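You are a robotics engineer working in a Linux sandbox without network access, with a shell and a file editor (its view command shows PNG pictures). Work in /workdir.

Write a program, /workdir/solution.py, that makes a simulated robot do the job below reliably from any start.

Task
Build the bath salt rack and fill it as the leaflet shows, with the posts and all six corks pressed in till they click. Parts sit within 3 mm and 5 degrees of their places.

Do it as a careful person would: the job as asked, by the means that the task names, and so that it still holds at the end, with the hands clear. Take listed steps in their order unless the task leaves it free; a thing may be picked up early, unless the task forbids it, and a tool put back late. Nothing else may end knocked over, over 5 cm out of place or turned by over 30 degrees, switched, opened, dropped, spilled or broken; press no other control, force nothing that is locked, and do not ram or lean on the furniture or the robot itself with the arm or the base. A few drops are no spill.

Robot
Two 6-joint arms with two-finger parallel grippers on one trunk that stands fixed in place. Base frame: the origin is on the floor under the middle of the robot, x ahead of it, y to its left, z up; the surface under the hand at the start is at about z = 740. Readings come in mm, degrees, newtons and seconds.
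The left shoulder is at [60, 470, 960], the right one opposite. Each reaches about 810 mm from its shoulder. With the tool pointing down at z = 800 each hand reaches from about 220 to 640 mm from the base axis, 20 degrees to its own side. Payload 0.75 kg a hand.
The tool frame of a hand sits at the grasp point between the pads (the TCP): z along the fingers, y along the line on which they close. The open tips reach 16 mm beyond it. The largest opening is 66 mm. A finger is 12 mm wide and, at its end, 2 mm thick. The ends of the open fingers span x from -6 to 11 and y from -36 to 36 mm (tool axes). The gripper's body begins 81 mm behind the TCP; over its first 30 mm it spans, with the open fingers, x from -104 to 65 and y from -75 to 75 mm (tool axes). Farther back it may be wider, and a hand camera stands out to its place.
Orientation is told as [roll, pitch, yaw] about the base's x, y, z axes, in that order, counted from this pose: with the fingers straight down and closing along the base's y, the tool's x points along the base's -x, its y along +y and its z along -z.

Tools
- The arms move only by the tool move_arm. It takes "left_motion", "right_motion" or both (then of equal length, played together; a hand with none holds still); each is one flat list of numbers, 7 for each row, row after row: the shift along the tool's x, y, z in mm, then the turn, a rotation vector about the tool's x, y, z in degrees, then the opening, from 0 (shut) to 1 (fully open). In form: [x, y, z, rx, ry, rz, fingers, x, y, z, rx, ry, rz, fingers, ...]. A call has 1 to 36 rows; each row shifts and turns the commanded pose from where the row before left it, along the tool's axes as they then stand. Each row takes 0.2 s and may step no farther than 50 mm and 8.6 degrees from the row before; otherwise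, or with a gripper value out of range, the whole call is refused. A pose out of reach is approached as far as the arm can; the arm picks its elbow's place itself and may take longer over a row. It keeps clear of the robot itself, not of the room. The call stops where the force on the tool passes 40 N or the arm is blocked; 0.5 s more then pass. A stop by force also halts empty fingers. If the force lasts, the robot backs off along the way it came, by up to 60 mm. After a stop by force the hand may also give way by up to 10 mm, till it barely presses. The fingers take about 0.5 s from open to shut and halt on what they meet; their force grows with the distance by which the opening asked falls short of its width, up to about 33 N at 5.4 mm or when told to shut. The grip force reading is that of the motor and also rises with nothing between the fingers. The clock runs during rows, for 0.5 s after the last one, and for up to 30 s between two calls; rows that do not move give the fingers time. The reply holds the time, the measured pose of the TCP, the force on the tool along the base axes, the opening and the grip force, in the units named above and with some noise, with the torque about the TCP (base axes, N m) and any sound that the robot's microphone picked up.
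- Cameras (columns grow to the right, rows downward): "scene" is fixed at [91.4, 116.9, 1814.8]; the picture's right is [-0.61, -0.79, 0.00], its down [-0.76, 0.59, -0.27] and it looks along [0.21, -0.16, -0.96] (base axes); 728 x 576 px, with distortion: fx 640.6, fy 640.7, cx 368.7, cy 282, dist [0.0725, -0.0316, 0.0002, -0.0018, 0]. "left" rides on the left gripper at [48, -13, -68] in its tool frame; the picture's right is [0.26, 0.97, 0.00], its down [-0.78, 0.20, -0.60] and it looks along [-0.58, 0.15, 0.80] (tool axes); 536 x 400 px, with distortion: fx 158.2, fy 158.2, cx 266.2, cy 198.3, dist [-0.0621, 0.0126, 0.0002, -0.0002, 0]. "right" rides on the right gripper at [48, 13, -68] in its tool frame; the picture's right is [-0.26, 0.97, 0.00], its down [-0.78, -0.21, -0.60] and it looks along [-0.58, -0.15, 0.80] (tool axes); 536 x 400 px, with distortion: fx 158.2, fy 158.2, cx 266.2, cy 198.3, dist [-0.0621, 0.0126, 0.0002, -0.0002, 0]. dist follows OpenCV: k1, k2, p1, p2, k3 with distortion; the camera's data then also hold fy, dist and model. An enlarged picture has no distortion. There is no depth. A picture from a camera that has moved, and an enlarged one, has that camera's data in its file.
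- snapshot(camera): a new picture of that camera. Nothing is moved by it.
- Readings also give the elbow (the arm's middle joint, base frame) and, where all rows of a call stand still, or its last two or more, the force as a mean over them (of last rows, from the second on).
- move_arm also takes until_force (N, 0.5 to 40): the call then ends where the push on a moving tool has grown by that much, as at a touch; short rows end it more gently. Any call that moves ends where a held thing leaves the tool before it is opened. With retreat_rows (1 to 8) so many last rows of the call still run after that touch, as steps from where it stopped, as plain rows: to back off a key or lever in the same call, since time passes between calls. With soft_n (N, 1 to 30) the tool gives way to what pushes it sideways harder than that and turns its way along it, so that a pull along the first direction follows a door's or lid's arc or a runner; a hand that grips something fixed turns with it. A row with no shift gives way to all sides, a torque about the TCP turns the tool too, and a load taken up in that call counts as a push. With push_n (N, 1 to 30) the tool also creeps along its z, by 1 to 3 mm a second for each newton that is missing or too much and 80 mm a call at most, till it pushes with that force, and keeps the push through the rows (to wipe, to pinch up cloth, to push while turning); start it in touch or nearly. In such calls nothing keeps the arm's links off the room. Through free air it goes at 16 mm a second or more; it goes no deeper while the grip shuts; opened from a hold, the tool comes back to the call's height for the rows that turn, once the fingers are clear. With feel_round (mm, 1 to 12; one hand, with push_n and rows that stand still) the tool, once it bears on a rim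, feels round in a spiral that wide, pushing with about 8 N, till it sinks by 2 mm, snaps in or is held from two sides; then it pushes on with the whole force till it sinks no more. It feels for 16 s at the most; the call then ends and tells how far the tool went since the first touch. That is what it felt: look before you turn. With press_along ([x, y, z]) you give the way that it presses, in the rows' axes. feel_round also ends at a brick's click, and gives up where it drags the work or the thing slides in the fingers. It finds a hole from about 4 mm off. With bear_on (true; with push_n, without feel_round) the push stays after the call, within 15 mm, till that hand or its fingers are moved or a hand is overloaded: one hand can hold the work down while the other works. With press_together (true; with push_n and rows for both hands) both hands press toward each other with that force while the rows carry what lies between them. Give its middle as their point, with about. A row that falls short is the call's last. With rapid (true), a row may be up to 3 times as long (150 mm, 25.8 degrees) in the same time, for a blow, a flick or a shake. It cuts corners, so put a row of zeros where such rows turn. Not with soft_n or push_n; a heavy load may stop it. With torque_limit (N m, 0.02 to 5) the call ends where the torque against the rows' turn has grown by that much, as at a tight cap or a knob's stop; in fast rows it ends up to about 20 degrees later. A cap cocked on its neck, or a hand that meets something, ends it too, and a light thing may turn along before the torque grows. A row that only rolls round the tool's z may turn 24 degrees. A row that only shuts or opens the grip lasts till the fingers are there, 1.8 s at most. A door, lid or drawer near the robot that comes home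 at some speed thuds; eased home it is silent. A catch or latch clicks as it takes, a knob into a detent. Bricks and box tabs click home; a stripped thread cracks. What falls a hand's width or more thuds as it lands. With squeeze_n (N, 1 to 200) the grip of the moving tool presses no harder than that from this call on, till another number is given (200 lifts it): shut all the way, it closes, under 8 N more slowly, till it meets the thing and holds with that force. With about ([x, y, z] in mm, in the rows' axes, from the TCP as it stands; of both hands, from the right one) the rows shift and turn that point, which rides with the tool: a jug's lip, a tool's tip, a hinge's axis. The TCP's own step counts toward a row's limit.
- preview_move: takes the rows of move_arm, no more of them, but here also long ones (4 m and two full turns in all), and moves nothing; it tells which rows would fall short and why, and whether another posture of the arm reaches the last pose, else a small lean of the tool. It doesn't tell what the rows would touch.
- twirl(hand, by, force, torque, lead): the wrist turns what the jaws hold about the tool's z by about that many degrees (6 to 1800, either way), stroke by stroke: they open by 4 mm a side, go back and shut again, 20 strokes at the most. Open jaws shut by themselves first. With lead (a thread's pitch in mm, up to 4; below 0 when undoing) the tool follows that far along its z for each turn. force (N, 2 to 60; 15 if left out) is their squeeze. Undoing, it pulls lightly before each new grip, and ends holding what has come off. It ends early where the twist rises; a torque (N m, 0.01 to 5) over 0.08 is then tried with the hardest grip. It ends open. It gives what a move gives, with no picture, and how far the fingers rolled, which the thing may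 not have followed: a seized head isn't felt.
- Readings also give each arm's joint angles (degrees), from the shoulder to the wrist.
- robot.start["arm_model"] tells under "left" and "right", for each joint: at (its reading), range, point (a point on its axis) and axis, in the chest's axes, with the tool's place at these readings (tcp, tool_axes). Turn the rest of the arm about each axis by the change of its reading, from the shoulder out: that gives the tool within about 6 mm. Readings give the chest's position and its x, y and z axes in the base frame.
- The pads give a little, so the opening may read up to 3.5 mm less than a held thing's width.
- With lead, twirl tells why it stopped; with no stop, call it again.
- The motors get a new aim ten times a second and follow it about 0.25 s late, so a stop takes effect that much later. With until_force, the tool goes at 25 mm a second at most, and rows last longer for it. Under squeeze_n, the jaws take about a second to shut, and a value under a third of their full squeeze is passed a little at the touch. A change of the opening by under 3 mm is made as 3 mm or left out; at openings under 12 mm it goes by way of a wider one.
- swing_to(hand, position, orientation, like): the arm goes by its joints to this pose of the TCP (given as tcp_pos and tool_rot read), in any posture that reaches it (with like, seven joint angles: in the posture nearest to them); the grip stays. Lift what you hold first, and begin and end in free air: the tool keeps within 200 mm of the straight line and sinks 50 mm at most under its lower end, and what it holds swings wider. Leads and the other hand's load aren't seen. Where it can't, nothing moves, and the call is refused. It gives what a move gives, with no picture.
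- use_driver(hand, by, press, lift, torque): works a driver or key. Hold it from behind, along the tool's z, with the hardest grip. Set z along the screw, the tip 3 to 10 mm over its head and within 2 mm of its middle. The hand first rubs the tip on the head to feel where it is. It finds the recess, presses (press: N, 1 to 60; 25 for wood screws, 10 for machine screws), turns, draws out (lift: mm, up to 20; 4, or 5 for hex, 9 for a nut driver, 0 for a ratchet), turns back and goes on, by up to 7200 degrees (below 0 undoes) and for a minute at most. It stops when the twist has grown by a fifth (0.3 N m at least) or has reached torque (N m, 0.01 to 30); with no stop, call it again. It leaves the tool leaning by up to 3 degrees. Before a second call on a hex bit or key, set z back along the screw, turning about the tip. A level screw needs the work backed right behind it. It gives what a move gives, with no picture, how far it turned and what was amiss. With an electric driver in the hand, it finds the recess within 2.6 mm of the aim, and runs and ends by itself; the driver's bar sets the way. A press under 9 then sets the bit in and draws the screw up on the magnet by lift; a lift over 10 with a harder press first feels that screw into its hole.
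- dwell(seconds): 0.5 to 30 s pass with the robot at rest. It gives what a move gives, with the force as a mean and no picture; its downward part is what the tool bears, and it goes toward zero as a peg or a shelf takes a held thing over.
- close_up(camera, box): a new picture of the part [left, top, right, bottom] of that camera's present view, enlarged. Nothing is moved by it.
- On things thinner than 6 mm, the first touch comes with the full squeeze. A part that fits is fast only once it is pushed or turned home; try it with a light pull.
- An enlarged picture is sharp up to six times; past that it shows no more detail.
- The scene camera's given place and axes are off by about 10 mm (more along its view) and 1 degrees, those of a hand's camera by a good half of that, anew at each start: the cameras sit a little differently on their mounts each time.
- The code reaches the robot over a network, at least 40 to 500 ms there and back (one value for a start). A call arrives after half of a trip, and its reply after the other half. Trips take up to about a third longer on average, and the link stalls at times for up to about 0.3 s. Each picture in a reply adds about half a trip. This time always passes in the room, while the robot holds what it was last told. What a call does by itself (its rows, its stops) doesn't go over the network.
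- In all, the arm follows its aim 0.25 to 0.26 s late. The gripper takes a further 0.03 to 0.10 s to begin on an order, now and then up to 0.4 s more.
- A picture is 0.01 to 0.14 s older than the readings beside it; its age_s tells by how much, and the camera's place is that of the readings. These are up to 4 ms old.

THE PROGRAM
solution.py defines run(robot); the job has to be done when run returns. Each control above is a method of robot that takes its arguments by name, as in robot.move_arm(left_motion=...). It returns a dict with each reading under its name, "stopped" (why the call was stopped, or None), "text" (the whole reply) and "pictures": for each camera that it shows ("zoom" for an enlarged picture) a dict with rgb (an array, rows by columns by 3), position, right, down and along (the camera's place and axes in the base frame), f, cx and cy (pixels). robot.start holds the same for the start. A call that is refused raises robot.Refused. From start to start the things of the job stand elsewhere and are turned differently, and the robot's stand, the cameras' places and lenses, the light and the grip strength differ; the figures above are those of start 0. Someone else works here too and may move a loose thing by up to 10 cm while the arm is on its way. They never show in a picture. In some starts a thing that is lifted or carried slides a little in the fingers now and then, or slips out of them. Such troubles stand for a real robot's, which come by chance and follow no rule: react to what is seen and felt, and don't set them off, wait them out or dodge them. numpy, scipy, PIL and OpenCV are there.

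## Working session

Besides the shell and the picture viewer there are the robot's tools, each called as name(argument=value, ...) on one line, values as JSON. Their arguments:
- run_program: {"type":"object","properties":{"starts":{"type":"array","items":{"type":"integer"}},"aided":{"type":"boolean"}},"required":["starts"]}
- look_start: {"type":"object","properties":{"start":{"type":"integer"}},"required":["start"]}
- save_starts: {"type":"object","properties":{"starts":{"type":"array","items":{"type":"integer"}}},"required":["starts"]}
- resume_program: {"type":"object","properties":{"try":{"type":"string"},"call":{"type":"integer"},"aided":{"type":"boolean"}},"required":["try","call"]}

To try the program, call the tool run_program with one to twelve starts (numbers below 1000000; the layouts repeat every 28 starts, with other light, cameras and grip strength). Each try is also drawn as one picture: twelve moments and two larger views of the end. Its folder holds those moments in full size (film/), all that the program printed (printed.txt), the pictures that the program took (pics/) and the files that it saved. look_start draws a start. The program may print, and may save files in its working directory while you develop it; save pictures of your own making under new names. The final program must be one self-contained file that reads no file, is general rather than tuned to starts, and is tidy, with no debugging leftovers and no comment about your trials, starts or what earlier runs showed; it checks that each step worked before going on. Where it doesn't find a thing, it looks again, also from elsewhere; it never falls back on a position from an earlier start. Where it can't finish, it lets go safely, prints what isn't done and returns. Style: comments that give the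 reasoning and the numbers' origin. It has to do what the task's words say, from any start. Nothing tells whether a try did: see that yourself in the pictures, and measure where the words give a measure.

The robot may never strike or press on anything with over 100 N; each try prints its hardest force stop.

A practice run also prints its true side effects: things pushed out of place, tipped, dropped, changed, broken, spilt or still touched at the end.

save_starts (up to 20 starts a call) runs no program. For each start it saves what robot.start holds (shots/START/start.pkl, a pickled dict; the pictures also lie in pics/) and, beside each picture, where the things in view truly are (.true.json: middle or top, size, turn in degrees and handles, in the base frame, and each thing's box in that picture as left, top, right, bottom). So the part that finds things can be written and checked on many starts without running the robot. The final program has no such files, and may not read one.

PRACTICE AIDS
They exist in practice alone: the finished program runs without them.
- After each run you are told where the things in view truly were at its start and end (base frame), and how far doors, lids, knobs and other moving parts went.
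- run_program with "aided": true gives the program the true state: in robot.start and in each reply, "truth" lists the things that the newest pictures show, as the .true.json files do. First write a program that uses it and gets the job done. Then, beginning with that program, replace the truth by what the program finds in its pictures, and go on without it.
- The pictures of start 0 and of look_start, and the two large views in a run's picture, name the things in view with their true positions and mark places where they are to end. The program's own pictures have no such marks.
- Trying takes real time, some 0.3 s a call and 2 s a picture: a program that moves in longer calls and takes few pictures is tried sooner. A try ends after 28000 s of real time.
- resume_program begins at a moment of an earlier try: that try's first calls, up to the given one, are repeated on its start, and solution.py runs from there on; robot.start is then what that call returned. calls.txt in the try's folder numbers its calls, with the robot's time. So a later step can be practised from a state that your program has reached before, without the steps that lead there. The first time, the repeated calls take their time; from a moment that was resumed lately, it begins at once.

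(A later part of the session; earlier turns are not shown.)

View /tmp/m.png

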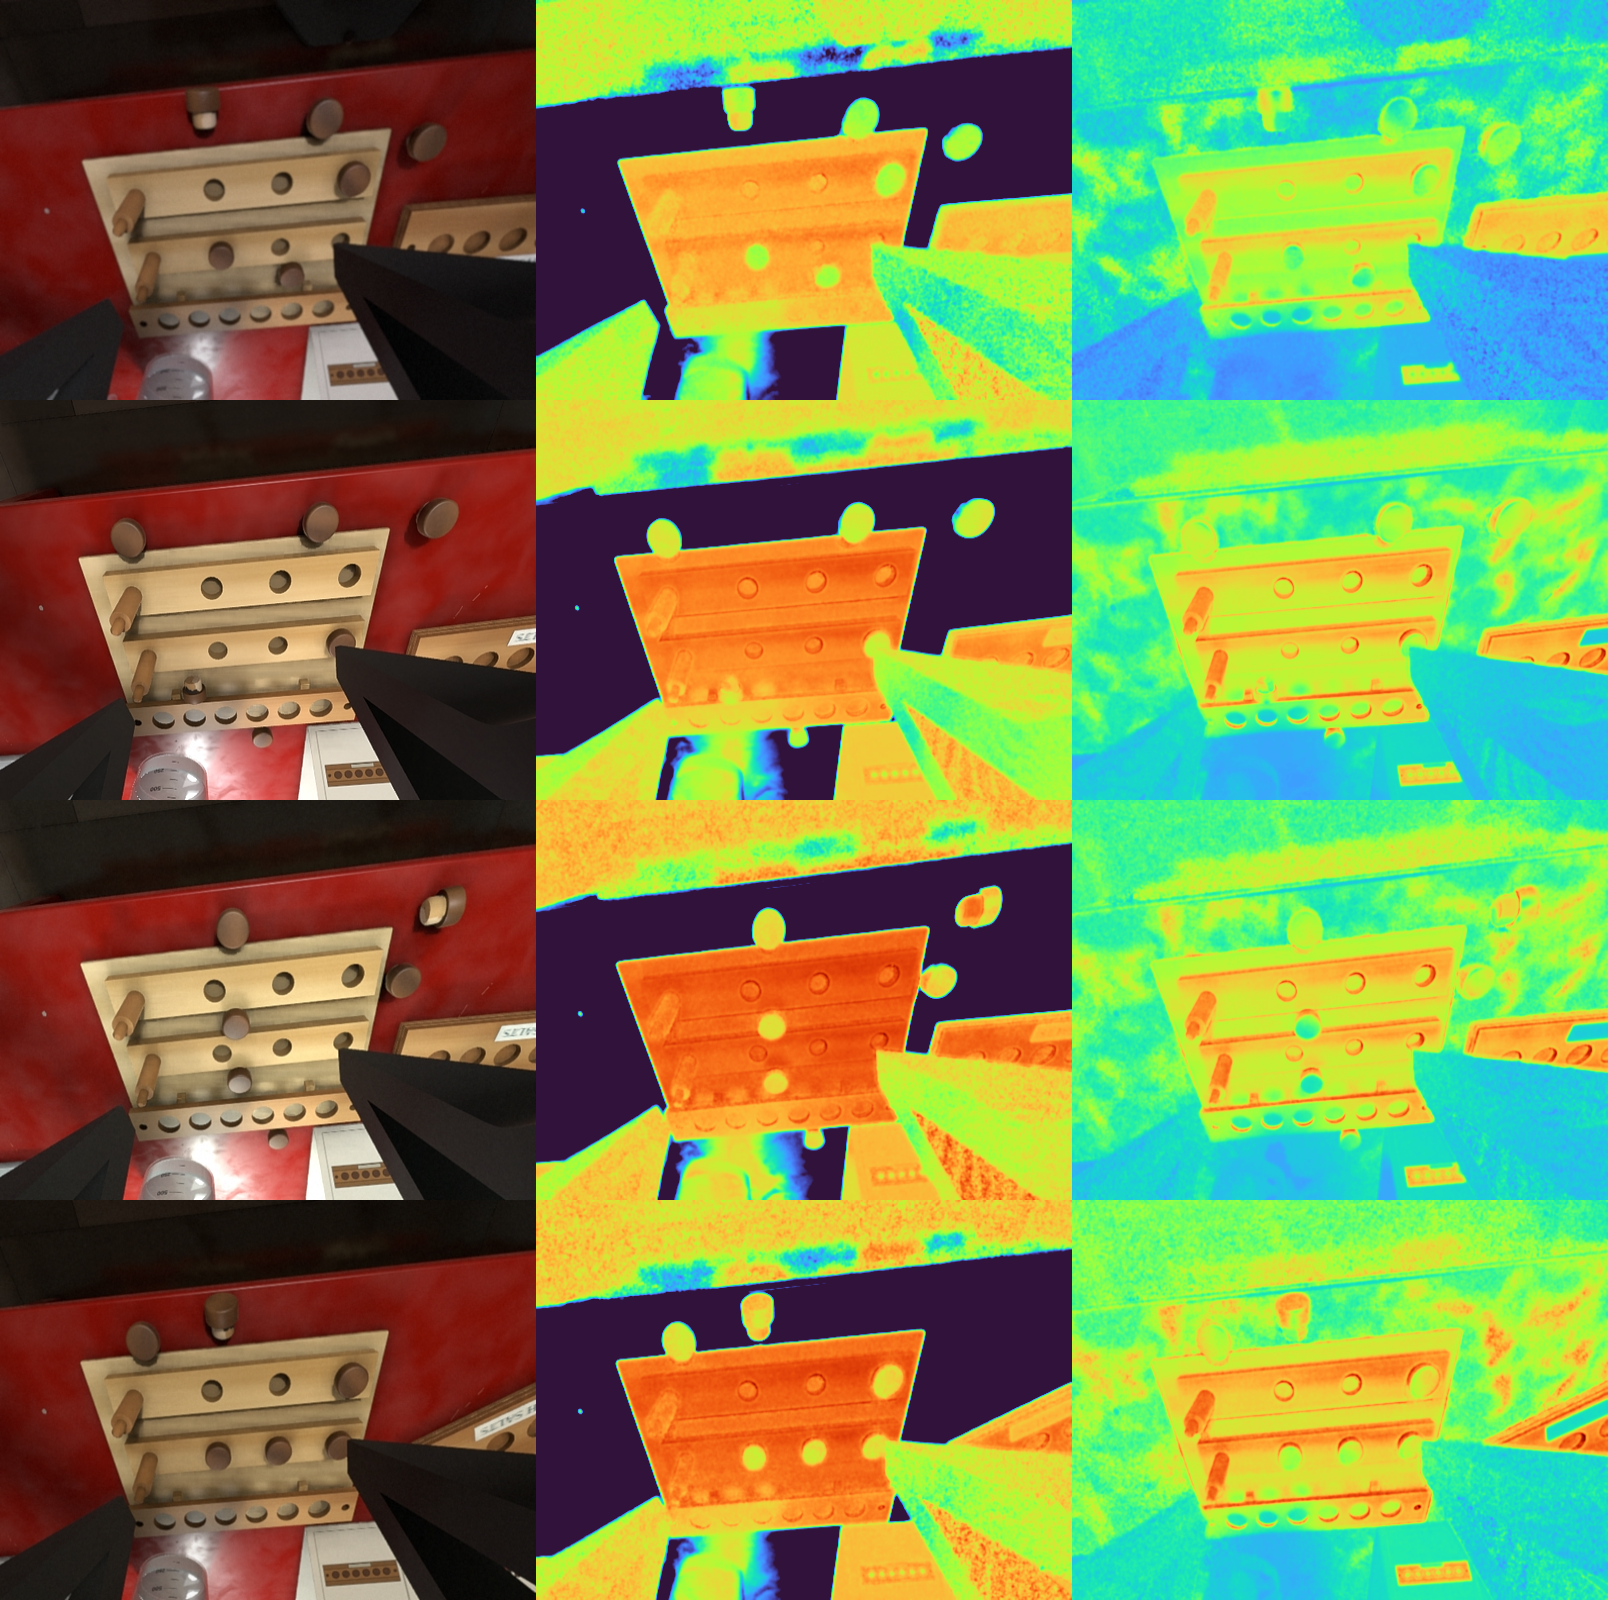

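```bash
cd /workdir; ls; wc -l src/*.py dev/*.py; cat src/10_geom.py src/20_shapes.py
```

```text
__pycache__
dev
exp
mk.sh
pics
runs
shots
solution.py
src
start0
   87 src/10_geom.py
  177 src/20_shapes.py
  205 src/30_vision.py
   48 src/40_kin.py
   68 src/45_gripper.py
  228 src/50_hand.py
  183 src/60_world.py
  272 src/70_handling.py
   17 dev/aid.py
   12 dev/c1.py
   17 dev/cal1.py
   27 dev/cal2.py
   40 dev/debug.py
   26 dev/fit0.py
   16 dev/fr1.py
   36 dev/lib0.py
   23 dev/lib1.py
   14 dev/mont.py
   38 dev/pre.py
    6 dev/rect.py
    5 dev/sv.py
   18 dev/t1.py
   16 dev/t2.py
   93 dev/t3.py
   54 dev/t4.py
   14 dev/t5.py
   10 dev/t6.py
 1750 total
import numpy as np
import cv2
from scipy.spatial import ConvexHull

# ----------------------------------------------------------------------------------------------
# Geometry.  Poses are 4 x 4 matrices; lengths are in mm, angles in degrees unless said otherwise.
# ----------------------------------------------------------------------------------------------
X, Y, Z = np.eye(3)
inverse = np.linalg.inv
FINGERS_DOWN = np.diag([-1.0, 1.0, -1.0])       # the tool's axes at roll = pitch = yaw = 0


def norm(v):
    return float(np.linalg.norm(v))


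def unit(v):
    return np.asarray(v, float) / np.maximum(np.linalg.norm(v, axis=-1, keepdims=True), 1e-9)


def wrap(angle, period=360.0):
    return (angle + period / 2) % period - period / 2


def turn(vector):
    """Rotation matrix of a rotation vector in degrees."""
    return cv2.Rodrigues(np.radians(np.asarray(vector, float)))[0]


def turn_of(R):
    """Rotation vector, in degrees, of a rotation matrix."""
    return np.degrees(cv2.Rodrigues(np.ascontiguousarray(R[:3, :3]))[0].ravel())


def turn_between(a, b):
    """The least rotation that takes direction a to direction b."""
    axis = np.cross(a, b)
    return turn(unit(axis) * np.degrees(np.arctan2(norm(axis), np.dot(a, b))))


def angle_between(a, b):
    return float(np.degrees(np.arctan2(norm(np.cross(a, b)), np.dot(a, b))))


def heading(v):
    return float(np.degrees(np.arctan2(v[1], v[0])))


def toward(azimuth):
    return np.array([np.cos(np.radians(azimuth)), np.sin(np.radians(azimuth)), 0.0])


def pose(p=(0, 0, 0), R=None):
    T = np.eye(4)
    T[:3, 3] = p
    if R is not None:
        T[:3, :3] = R
    return T


def apply(T, points):
    return np.asarray(points, float) @ T[:3, :3].T + T[:3, 3]


def shifted(T, by):
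    return pose(by) @ T


def turned_about(R, point):
    return pose(point - R @ point, R)


def nudged(T, step):
    """T shifted by step[:3] and turned about its own origin by step[3:], both in the outer frame."""
    return pose(T[:3, 3] + step[:3], turn(step[3:]) @ T[:3, :3])


def difference(A, B):
    """The step that nudges B onto A."""
    return np.r_[A[:3, 3] - B[:3, 3], turn_of(A[:3, :3] @ B[:3, :3].T)]


def tool_pose(p, azimuth, tilt):
    """The tool at p with its jaws level, its fingers leaning by tilt from straight down toward azimuth."""
    return pose(p, turn(azimuth * Z) @ turn(-tilt * Y) @ FINGERS_DOWN)


# ----------------------------------------------------------------------------------------------
# The things.  Sizes are those of the kit, measured in enlarged pictures.  Flat things have their
# origin under their middle and their y along their length; round ones have it at their lower end.
# ----------------------------------------------------------------------------------------------
TABLE_Z = 740.0
FOOT_SIZE = (76.0, 262.0, 19.5)
RAIL_SIZE = (42.0, 262.0, 10.0)
POST_Y = (120.0, -120.0)
TUBE_Y = (90.0, 54.0, 18.0, -18.0, -54.0, -90.0)     # left to right, seen from the label (at -x)
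COLOURS = ('red', 'orange', 'yellow', 'green', 'blue', 'purple')    # the leaflet's order of them
TUBE_HOLE_R, PEG_HOLE_R, CORK_HOLE_R = 12.75, 4.45, 9.55
POST_R, PEG_R, POST_LOW, POST_HIGH, POST_LENGTH = 8.0, 4.0, 11.0, 66.0, 84.0
TUBE_R, TUBE_LENGTH = 12.0, 110.0
CORK_R, PLUG_R, PLUG_LENGTH, CORK_LENGTH = 13.0, 9.2, 11.0, 24.0
PLATE = 7.0                                     # thickness of both boards
CORK_STRIP_TOP, TUBE_STRIP_TOP, RAIL_REST = 21.0, 33.0, 19.3
CORK_HOLES = [(x, y) for x in (-70.0, -10.0) for y in (100.0, 40.0, -20.0)]
POST_HOLES = [(-70.0, -90.0), (-10.0, -90.0)]
RAIL_ON_BOARD = (67.0, 0.0, RAIL_REST)
TUBE_HOLES = [(x, y) for x in (-45.0, 45.0) for y in (80.0, 0.0, -80.0)]
ON_TABLE = ('foot', 'cork board', 'tube board')
SPACING = 3.0                                   # between the points at which edges are looked for


class Shape:
    """A thing's solids (for hiding and collisions) and its edges (for finding it in pictures)."""

    def __init__(self):
        self.boxes, self.drums = [], []
        self.fixed = np.zeros((0, 4, 3))        # per edge point: place, tangent, both faces' normals
        self.height = 0.0

    @property
    def radius(self):
        """Of a ball round the middle that holds it."""
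        flat = max([norm(np.abs(m[:2]) + h[:2]) for m, h in self.boxes] + [drum[3] for drum in self.drums])
        return np.hypot(flat, self.height / 2)

    def _edge(self, points, tangents, first, second):
        rows = np.stack(np.broadcast_arrays(points, tangents, first, second), axis=1)
        self.fixed = np.concatenate([self.fixed, rows])

    def line(self, a, b, first, second):
        a, b = np.asarray(a, float), np.asarray(b, float)
        n = max(2, int(norm(b - a) / SPACING))
        self._edge(a + (np.arange(n)[:, None] + 0.5) / n * (b - a), unit(b - a), first, second)
        return self

    def circle(self, x, y, z, radius, cap, wall=1.0):
        """The edge between a face with normal cap * z and a wall that faces out (1) or in (-1)."""
        a = np.linspace(0, 2 * np.pi, int(max(16, 3 * radius)), endpoint=False)
        out = np.c_[np.cos(a), np.sin(a), 0 * a]
        self._edge((x, y, z) + radius * out, np.cross(Z, out), cap * Z, wall * out)
        return self

    def box(self, x, y, z, size, edges=True):
        half = np.array(size) / 2
        middle = np.array([x, y, z + half[2]])
        self.boxes.append((middle, half))
        self.height = max(self.height, z + size[2])
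        for i in range(3 * edges):
            along, a, b = np.roll(np.eye(3), -i, axis=0)
            for first in (a, -a):
                for second in (b, -b):
                    corner = middle + half * (first + second)
                    self.line(corner - half * along, corner + half * along, first, second)
        return self

    def drum(self, low, high, radius, low_radius=None, caps=(-1, 1)):
        low_radius = low_radius or radius
        self.drums.append((low, high, low_radius, radius))
        self.height = max(self.height, high)
        for cap in caps:
            self.circle(0, 0, high if cap > 0 else low, radius if cap > 0 else low_radius, cap)
        return self

    def edges(self, eye):
        """The edge points that face the eye: place, tangent, the way out, and whether an outline."""
        place, tangent, first, second = self.fixed.transpose(1, 0, 2)
        facing = [np.sum((eye - place) * n, axis=1) > 0 for n in (first, second)]
        keep = facing[0] | facing[1]
        parts = [(place[keep], tangent[keep], (first + second)[keep], (facing[0] ^ facing[1])[keep])]
        away = norm(eye[:2])
        for low, high, low_radius, radius in self.drums:
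            if away > 1.05 * max(radius, low_radius):
                n = max(4, int((high - low) / 2))
                s = (np.arange(n)[:, None] + 0.5) / n
                for side in (1, -1):
                    out = toward(heading(eye) + side * np.degrees(np.arccos(radius / away)))
                    a, b = low * Z + low_radius * out, high * Z + radius * out
                    parts.append((a + s * (b - a), 0 * s + unit(b - a), 0 * s + out, np.ones(n, bool)))
        return [np.concatenate(column) for column in zip(*parts)]

    def hit(self, eye, rays, grow=0.0):
        """For each ray eye + t * ray, the t at which it first meets a solid, or infinity."""
        first = np.full(len(rays), np.inf)
        rays = np.where(np.abs(rays) < 1e-9, 1e-9, rays)
        spans = []
        for middle, half in self.boxes:
            a, b = (middle - half - grow - eye) / rays, (middle + half + grow - eye) / rays
            spans.append((np.minimum(a, b).max(axis=1), np.maximum(a, b).min(axis=1)))
        for low, high, low_radius, radius in self.drums:
            flat = np.sum(rays[:, :2] ** 2, axis=1)
            near = -(rays[:, :2] @ eye[:2]) / flat
            room = near ** 2 - (eye[:2] @ eye[:2] - ((radius + low_radius) / 2 + grow) ** 2) / flat
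            half = np.where(room > 0, np.sqrt(np.abs(room)), -1.0)
            a, b = (low - grow - eye[2]) / rays[:, 2], (high + grow - eye[2]) / rays[:, 2]
            spans.append((np.maximum(near - half, np.minimum(a, b)), np.minimum(near + half, np.maximum(a, b))))
        for enter, leave in spans:
            first = np.where((enter < leave) & (enter > 0), np.minimum(first, enter), first)
        return first

    def distance(self, points):
        """How far each point lies outside the solids (negative inside)."""
        gaps = [np.abs(points - middle) - half for middle, half in self.boxes]
        for low, high, _, radius in self.drums:
            gaps.append(np.c_[np.hypot(points[:, 0], points[:, 1]) - radius,
                              np.abs(points[:, 2] - (low + high) / 2) - (high - low) / 2])
        return np.min([np.linalg.norm(np.maximum(g, 0), axis=1) + np.minimum(g.max(axis=1), 0)
                       for g in gaps], axis=0)


def holed_bar(size):
    shape = Shape().box(0, 0, 0, size)
    for y in TUBE_Y + POST_Y:
        shape.circle(0, y, size[2], TUBE_HOLE_R if y in TUBE_Y else PEG_HOLE_R, 1, -1)
    return shape


def cork_board():
    shape = Shape().box(0, 0, 0, (200, 266, PLATE))
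    for x, _ in POST_HOLES:
        shape.box(x, 5, PLATE, (36, 234, CORK_STRIP_TOP - PLATE))
    for x, y in CORK_HOLES:
        shape.circle(x, y, CORK_STRIP_TOP, CORK_HOLE_R, 1, -1)
    for y in (72, -72):
        shape.box(RAIL_ON_BOARD[0], y, PLATE, (54, 10, RAIL_REST - PLATE), edges=False)
    return shape


def tube_board():
    shape = Shape().box(0, 0, 0, (200, 262, PLATE))
    for x in (-45, 45):
        shape.box(x, 0, PLATE, (44, 220, TUBE_STRIP_TOP - PLATE))
    return shape


SHAPES = {
    'foot': holed_bar(FOOT_SIZE),
    'rail': holed_bar(RAIL_SIZE),
    'cork board': cork_board(),
    'tube board': tube_board(),
    'post': Shape().drum(0, POST_LOW, PEG_R, caps=(-1,)).drum(POST_LOW, POST_HIGH, POST_R)
                   .drum(POST_HIGH, POST_LENGTH, PEG_R, caps=()),
    'tube': Shape().drum(0, TUBE_LENGTH, TUBE_R),
    'cork': Shape().drum(0, PLUG_LENGTH, PLUG_R, 8.5, caps=(-1,)).drum(PLUG_LENGTH, CORK_LENGTH, CORK_R),
}


class Thing:
    def __init__(self, kind, T, on=None, name=None, shape=None):
        self.kind, self.name, self.T = kind, name or kind, T
        self.on = on                            # the big thing that it sits on, if any
        self.shape = shape or SHAPES[kind]

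    def at(self, x, y, z):
        return apply(self.T, (x, y, z))

    @property
    def axis(self):
        return self.T[:3, 2]

    @property
    def middle(self):
        return self.at(0, 0, self.shape.height / 2)
```

```bash
cd /workdir; cat src/30_vision.py src/40_kin.py src/45_gripper.py
```

```text
# ----------------------------------------------------------------------------------------------
# Seeing.  A thing is found by laying its edges on those of a picture.
# ----------------------------------------------------------------------------------------------
class Picture:
    def __init__(self, data):
        self.rgb = np.asarray(data['rgb'], np.float32)
        self.size = np.array(self.rgb.shape[1::-1])
        self.focal = np.array([data['f'], data.get('fy', data['f'])])
        self.centre = np.array([data['cx'], data['cy']])
        self.dist = np.asarray(data.get('dist', np.zeros(5)), float)
        axes = np.linalg.svd(np.c_[data['right'], data['down'], data['along']])
        self.T = pose(data['position'], axes[0] @ axes[2])      # corrected by whoever knows better
        self.blind = np.zeros(self.rgb.shape[:2], np.float32)   # 1 where the fingers are
        self.smooth = cv2.GaussianBlur(self.rgb, (0, 0), 0.9)
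        # Green over red tells the red table from all else, in light and in shadow alike.
        self.pale = np.log((self.smooth[..., 1] + 12) / (self.smooth[..., 0] + 12))
        layers = np.dstack([self.smooth, self.pale])
        self.slopes = [cv2.Sobel(layers, -1, dx, 1 - dx, ksize=3) / 8 for dx in (1, 0)]
        self.light = cv2.GaussianBlur(self.rgb.mean(axis=2), (0, 0), 3.0) + 12

    @property
    def eye(self):
        return self.T[:3, 3]

    def project(self, points):
        """Pixels of points; far outside the picture for those that lie behind or beside the lens."""
        p = (np.asarray(points, float) - self.eye) @ self.T[:3, :3]
        x, y = np.moveaxis(p[..., :2] / np.maximum(p[..., 2:], 1e-3), -1, 0)
        k1, k2, p1, p2, k3 = self.dist
        r2 = np.minimum(x * x + y * y, 1.5 * np.sum((self.size / 2 / self.focal) ** 2))
        radial = 1 + r2 * (k1 + r2 * (k2 + r2 * k3))
        bent = np.stack([x * radial + 2 * p1 * x * y + p2 * (r2 + 2 * x * x),
                         y * radial + 2 * p2 * x * y + p1 * (r2 + 2 * y * y)], axis=-1)
        return np.where(p[..., 2:] > 5, np.clip(bent * self.focal + self.centre, -9e3, 9e3), -9e3)

    def rays(self, pixels):
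        K = np.array([[self.focal[0], 0, self.centre[0]], [0, self.focal[1], self.centre[1]], [0, 0, 1]])
        flat = cv2.undistortPoints(np.asarray(pixels, float).reshape(-1, 1, 2), K, self.dist)[:, 0]
        return np.c_[flat, np.ones(len(flat))] @ self.T[:3, :3].T

    @staticmethod
    def sample(layer, pixels, outside=0.0):
        grid = np.asarray(pixels, np.float32)
        flat = grid if grid.ndim == 3 else grid.reshape(-1, 1, 2)
        out = cv2.remap(layer, flat, None, cv2.INTER_LINEAR, borderValue=(outside,) * 4)
        return out.reshape(grid.shape[:-1] + layer.shape[2:])

    def shows(self, pixels, margin=3):
        inside = np.all((pixels > margin) & (pixels < self.size - 1 - margin), axis=-1)
        return inside & (self.sample(self.blind, pixels) < 0.5)


def first_hit(things, eye, rays, grow=0.0):
    first = np.full(len(rays), np.inf)
    for thing in things:
        first = np.minimum(first, thing.shape.hit(apply(inverse(thing.T), eye), rays @ thing.T[:3, :3], grow))
    return first


class Edges:
    """The edge points of some things that a picture should show, and what it shows around them."""

    def __init__(self, picture, things, others):
        self.picture, parts, eye = picture, [], picture.eye
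        for thing in things:
            place, tangent, out, outline = thing.shape.edges(apply(inverse(thing.T), eye))
            R = thing.T[:3, :3].T
            parts.append((apply(thing.T, place), tangent @ R, out @ R, outline,
                          (place[:, 2] < 0.1) & (thing.kind in ON_TABLE)))
        place, tangent, out, outline, low = [np.concatenate(column) for column in zip(*parts)]
        pixels = picture.project(place)
        keep = picture.shows(pixels) if len(place) else np.zeros(0, bool)
        rays = place[keep] - eye
        keep[keep] = (first_hit(things, eye, rays, -0.3) > 0.995) & (first_hit(others, eye, rays, 0.5) > 0.98)
        self.place, self.pixels, self.count = place[keep], pixels[keep], int(keep.sum())
        along = picture.project(self.place + 0.1 * tangent[keep]) - self.pixels
        # Points that crowd together in the picture tell no more than one in every three pixels.
        self.weight = np.minimum(1, np.linalg.norm(along, axis=1) * 10 * SPACING / 3)
        # An edge that lies on the table is lost in its own shadow: good to search by, but not to measure.
        self.weight *= np.where(low[keep], 0.15, 1.0)
        self.normal = unit(along) @ np.array([[0.0, 1], [-1, 0]])
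        outward = picture.project(self.place + 0.1 * out[keep]) - self.pixels
        self.normal *= np.where(np.sum(outward * self.normal, axis=1) < 0, -1, 1)[:, None]
        beyond = self.place + 1.5 * unit(out[keep]) - eye
        self.on_table = outline[keep] & np.isinf(first_hit(list(things) + list(others), eye, beyond))

    def jacobian(self, pivot):
        """Pixels across each edge per mm of shift and per degree of turn about the pivot."""
        shift = np.stack([np.sum((self.picture.project(self.place + 0.1 * axis) - self.pixels) * self.normal, axis=1)
                          for axis in np.eye(3)], axis=1) * 10
        return np.c_[shift, np.radians(np.cross(self.place - pivot, shift))]

    def profiles(self, offsets):
        """At these offsets across each edge: the slope along it, and how much of an edge it is (0..1)."""
        picture = self.picture
        grid = self.pixels[:, None] + offsets[None, :, None] * self.normal[:, None]
        gx, gy = [picture.sample(layer, grid) for layer in picture.slopes]
        nx, ny = self.normal[:, 0, None, None], self.normal[:, 1, None, None]
        across, along = gx * nx + gy * ny, gy * nx - gx * ny
        slope = np.linalg.norm(across[..., :3], axis=-1)
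        clean = np.maximum(slope - 1.5 * np.linalg.norm(along[..., :3], axis=-1), 0)
        contrast = clean / picture.sample(picture.light, grid, 255.0)
        reddening = np.maximum(-across[..., 3] - 1.5 * np.abs(along[..., 3]), 0)
        # Half marks go to a slope of 4 % of the brightness a pixel, about four times the grain.
        strength = contrast ** 2 / (contrast ** 2 + 0.04 ** 2)
        to_red = reddening ** 2 / (reddening ** 2 + 0.06 ** 2)
        strength = np.where(self.on_table[:, None], 0.5 * strength + 0.5 * to_red, strength)
        seen = picture.shows(grid, 1)
        return slope * seen, strength * seen

    def nearest(self, reach):
        """Offset and strength of the best edge within reach of each point."""
        offsets = np.arange(-reach - 0.5, reach + 0.6, 0.5)
        slope, strength = self.profiles(offsets)
        before, here, after = slope[:, :-2], slope[:, 1:-1], slope[:, 2:]
        strength = np.where((here > before) & (here >= after), strength[:, 1:-1], 0)
        best = np.argmax(strength * np.exp(-(offsets[1:-1] / reach) ** 2), axis=1)
        a, b, c, strength = [v[np.arange(self.count), best] for v in (before, here, after, strength)]
        return offsets[best + 1] + 0.25 * np.clip((c - a) / np.maximum(2 * b - a - c, 1e-6), -1, 1), strength


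class Fit:
    """Moves things as one rigid body until their edges lie on those of the pictures.

    spread: the doubt about their pose, as a 6 x 6 matrix whose columns are one-sigma steps about the pivot.
    The things get their new poses; move is the rigid motion that they made, match the share of
    their edges that was found, and doubt what is left of the spread, as a covariance.
    """
    random = np.random.default_rng(0)

    def __init__(self, pictures, things, others, pivot, spread, search=True):
        self.pictures, self.things, self.others = pictures, things, others
        self.pivot, self.spread = np.asarray(pivot, float), spread
        self.began = [thing.T for thing in things]
        self.state = np.zeros(spread.shape[1])
        self.move, self.match, self.count = np.eye(4), 0.0, 0
        self.doubt = spread @ spread.T
        scatter = np.eye(len(self.state))
        for _ in range(4 * search):
            scatter = self._search(scatter)
            if scatter is None:
                break
        for reach in (3.0, 2.5, 2.0, 1.5, 1.5):
            self._polish(reach)

    def _set(self, state):
        self.state = state
        self.move = nudged(pose(self.pivot), self.spread @ state) @ pose(-self.pivot)
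        for thing, T in zip(self.things, self.began):
            thing.T = self.move @ T

    def _edges(self):
        views = [e for e in (Edges(p, self.things, self.others) for p in self.pictures) if e.count]
        if sum(e.count for e in views) < 10:
            return [], None, None
        pivot = apply(self.move, self.pivot)
        return (views, np.concatenate([e.jacobian(pivot) for e in views]) @ self.spread,
                np.concatenate([e.weight for e in views]))

    def _search(self, scatter):
        """Tries many poses at once on the edge profiles and narrows down round the best of them."""
        views, J, weight = self._edges()
        if not views:
            return None
        sway = np.sqrt(np.mean(np.sum((J @ scatter) ** 2, axis=1)))
        if sway < 1.0:
            return None
        reach = int(min(80, 3 * sway + 4))
        profile = np.concatenate([e.profiles(np.arange(-reach, reach + 1.0))[1] for e in views])
        some = self.random.choice(len(J), min(len(J), 300), replace=False, p=weight / weight.sum())
        J, profile, mean = J[some], profile[some].astype(np.float32), np.zeros(len(self.state))
        for _ in range(2):
            # The profiles are widened to the gaps between the trials, so that none falls through.
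            width = max(1.0, 0.25 * np.sqrt(np.mean(np.sum((J @ scatter) ** 2, axis=1))))
            wide = cv2.dilate(profile, np.ones((1, 2 * int(width / 2) + 1), np.uint8))
            wide = np.pad(cv2.GaussianBlur(wide, (2 * int(2 * width) + 1, 1), 0.7 * width), ((0, 0), (1, 1)))
            trials = mean + self.random.standard_normal((3000, len(mean))) @ scatter.T
            column = np.clip(np.rint(trials @ J.T).astype(int) + reach + 1, 0, 2 * reach + 2)
            score = wide[np.arange(len(J)), column].mean(axis=1)
            score -= 0.004 * np.sum((self.state + trials) ** 2, axis=1)
            best = trials[np.argsort(-score)[:30]]
            mean = best[:6].mean(axis=0)
            scatter = np.linalg.cholesky((best - mean).T @ (best - mean) / len(best) + 0.03 * scatter @ scatter.T)
        self._set(self.state + mean)
        return scatter

    def _polish(self, reach):
        views, J, weight = self._edges()
        if not views:
            self.match = self.count = 0
            return
        offset, strength = [np.concatenate(v) for v in zip(*[e.nearest(reach) for e in views])]
        step = np.zeros(len(self.state))
        for _ in range(4):
            miss = offset - J @ step
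            # Neighbours share their errors, so each point counts as if it were off by a whole pixel.
            w = weight * strength / (1 + (miss / (0.4 * reach)) ** 2) ** 2
            H = J.T @ (J * w[:, None]) + np.eye(len(step))
            step = np.linalg.solve(H, J.T @ (w * offset) - self.state)
        self._set(self.state + step)
        self.count = float(weight.sum())
        self.match = float(np.sum(weight * (strength > 0.25) * (np.abs(miss) < 1.0)) / self.count)
        self.doubt = self.spread @ np.linalg.inv(H) @ self.spread.T


# ----------------------------------------------------------------------------------------------
# The arms: waist, shoulder and elbow, then a wrist whose three axes meet in one point.
# ----------------------------------------------------------------------------------------------
class Linkage:
    """Kinematics of an arm.  Both arms' angles count the same way here: right-handed about +z or +y."""
    CRANK = np.degrees(np.arctan2(60, 300))     # the elbow sits 60 mm ahead of the upper arm's 300 mm line

    def __init__(self, model, chest):
        points = np.array(model['point'])
        self.shoulder = points[1] + chest
        self.upper, self.fore = norm(points[3] - points[1]), norm(points[5] - points[3])
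        self.hand = norm(np.array(model['tcp']) - points[5])
        self.limits = np.delete(np.array(model['range']), 2, axis=0)    # the third joint is a dummy

    def frames(self, q):
        """The tool's pose, and a point and an axis for each joint."""
        waist = turn(q[0] * Z)
        elbow = self.shoulder + waist @ turn((q[1] + self.CRANK) * Y) @ Z * self.upper
        fore = waist @ turn((q[1] + q[2]) * Y)
        wrist = elbow + fore[:, 2] * self.fore
        rolled = fore @ turn(q[3] * Z)
        R = rolled @ turn(q[4] * Y) @ turn(q[5] * Z)
        return (pose(wrist + R[:, 2] * self.hand, R), np.array([self.shoulder] * 2 + [elbow] + [wrist] * 3),
                np.array([Z, waist[:, 1], waist[:, 1], fore[:, 2], rolled[:, 1], R[:, 2]]))

    def forward(self, q):
        return self.frames(q)[0]

    def jacobian(self, q, point=None):
        """Motion of the point (mm) and turn of the tool (radians) for each radian of each joint."""
        T, points, axes = self.frames(q)
        return np.r_[np.cross(axes, (T[:3, 3] if point is None else point) - points).T, axes.T]

    def stretch(self, T):
        return norm(T[:3, 3] - T[:3, 2] * self.hand - self.shoulder)

    def angles(self, T):
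        """The joint angles for a tool pose, elbow up; beyond its reach the arm just points there."""
        wrist = T[:3, 3] - T[:3, 2] * self.hand - self.shoulder
        d = min(norm(wrist), self.upper + self.fore - 0.1)
        rise = np.degrees(np.arccos((self.upper ** 2 + d ** 2 - self.fore ** 2) / (2 * self.upper * d)))
        drop = np.degrees(np.arccos((self.fore ** 2 + d ** 2 - self.upper ** 2) / (2 * self.fore * d)))
        lean = angle_between(Z, wrist)
        M = (turn(heading(wrist) * Z) @ turn((lean + drop) * Y)).T @ T[:3, :3]
        return np.array([heading(wrist), lean - rise - self.CRANK, rise + drop + self.CRANK,
                         heading(M[:, 2]), angle_between(Z, M[:, 2]), heading((-M[2, 0], M[2, 1]))])


# The gripper in its tool frame.  The fingers were triangulated in the hand cameras' pictures; y counts
# from a finger's pad.  The other parts are boxes (x, y, z ranges) round what the scene camera shows.
FULL_OPENING = 66.0
TIP_Z, TIP_X = 16.3, (-2.2, 7.6)
PAD_X = sum(TIP_X) / 2
FINGER_PARTS = [
    [(x, y, TIP_Z) for x in TIP_X for y in (0, 2.1)] + [(x, y, -40) for x in (-23, 19) for y in (5, 26.5)],
    [(x, y, z) for x, z in ((19, -40), (26, -47), (26, -57), (17, -81), (-23, -40), (-27, -54), (-22, -81))
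     for y in (6, 27)]]
FINGER_EDGES = [((TIP_X[1], 0, TIP_Z), (TIP_X[0], 0, TIP_Z)), ((TIP_X[0], 0, TIP_Z), (-23.5, 6, -42.7)),
                ((TIP_X[1], 2.1, TIP_Z), (18.2, 24.6, -35.7))]
BODY_PARTS = [((-38, 30), (-75, 75), (-112, -81)),       # the fingers' slide
              ((-32, 32), (-32, 32), (-230, -112)),      # motor and wrist
              ((-106, -32), (-25, 25), (-160, -96))]     # the bracket opposite the camera
CAMERA_BOX = ((42, 68), (-12, 12), (-90, -62))           # y from the camera's own place


def finger_points(points, width, side):
    points = np.array(points, float)
    points[..., 1] = side * (points[..., 1] + width / 2)
    return points


def finger_outline(width):
    """The fingers' edges that stand out against the background, as a thing that can be fitted."""
    shape = Shape()
    for side in (1, -1):
        for a, b in finger_points(FINGER_EDGES, width, side):
            shape.line(a, b, X - Z, X - Z)
    return Thing('fingers', np.eye(4), shape=shape)


def finger_mask(picture, tool, width, margin):
    """1 for the pixels whose rays meet a finger that is grown by the margin."""
    step = 4
    columns, rows = [np.arange(step / 2 - 0.5, n, step) for n in picture.size]
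    rays = picture.rays(np.stack(np.meshgrid(columns, rows), axis=-1)) @ tool[:3, :3]
    eye, mask = apply(inverse(tool), picture.eye), np.zeros(len(rays), bool)
    for side in (1, -1):
        for part in FINGER_PARTS:
            planes = ConvexHull(finger_points(part, width, side)).equations
            closing = rays @ planes[:, :3].T
            t = (margin - planes[:, 3] - planes[:, :3] @ eye) / np.where(closing == 0, 1e-9, closing)
            enter, leave = np.where(closing < 0, t, 0).max(axis=1), np.where(closing >= 0, t, np.inf).min(axis=1)
            mask |= np.maximum(enter, 0) < leave
    return cv2.resize(mask.reshape(len(rows), -1).astype(np.float32), tuple(picture.size))


def lattice(ranges, step):
    """Points on the faces of a box."""
    grid = np.stack(np.meshgrid(*[np.linspace(a, b, int(np.ceil((b - a) / step)) + 1) for a, b in ranges]), -1)
    grid = grid.reshape(-1, 3)
    return grid[np.any((grid == grid.min(axis=0)) | (grid == grid.max(axis=0)), axis=1)]


def finger_cloud():
    """Points on the outside of a finger, closer together toward its tip."""
    points = []
    for z in (TIP_Z, 13, 9, 5, 0, -6, -13, -21, -30, -40):
        s = (TIP_Z - z) / (TIP_Z + 40)
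        low, high = np.array([TIP_X[0], 0]) + s * np.array([-21, 5]), np.array([TIP_X[1], 2.1]) + s * np.array([11.5, 24.4])
        points += [(x, y, z) for x in np.linspace(low[0], high[0], 3) for y in (low[1], high[1])]
    return np.r_[points, lattice(((-27, 26), (6, 27), (-81, -50)), 18)]


FINGER_CLOUD = finger_cloud()
```

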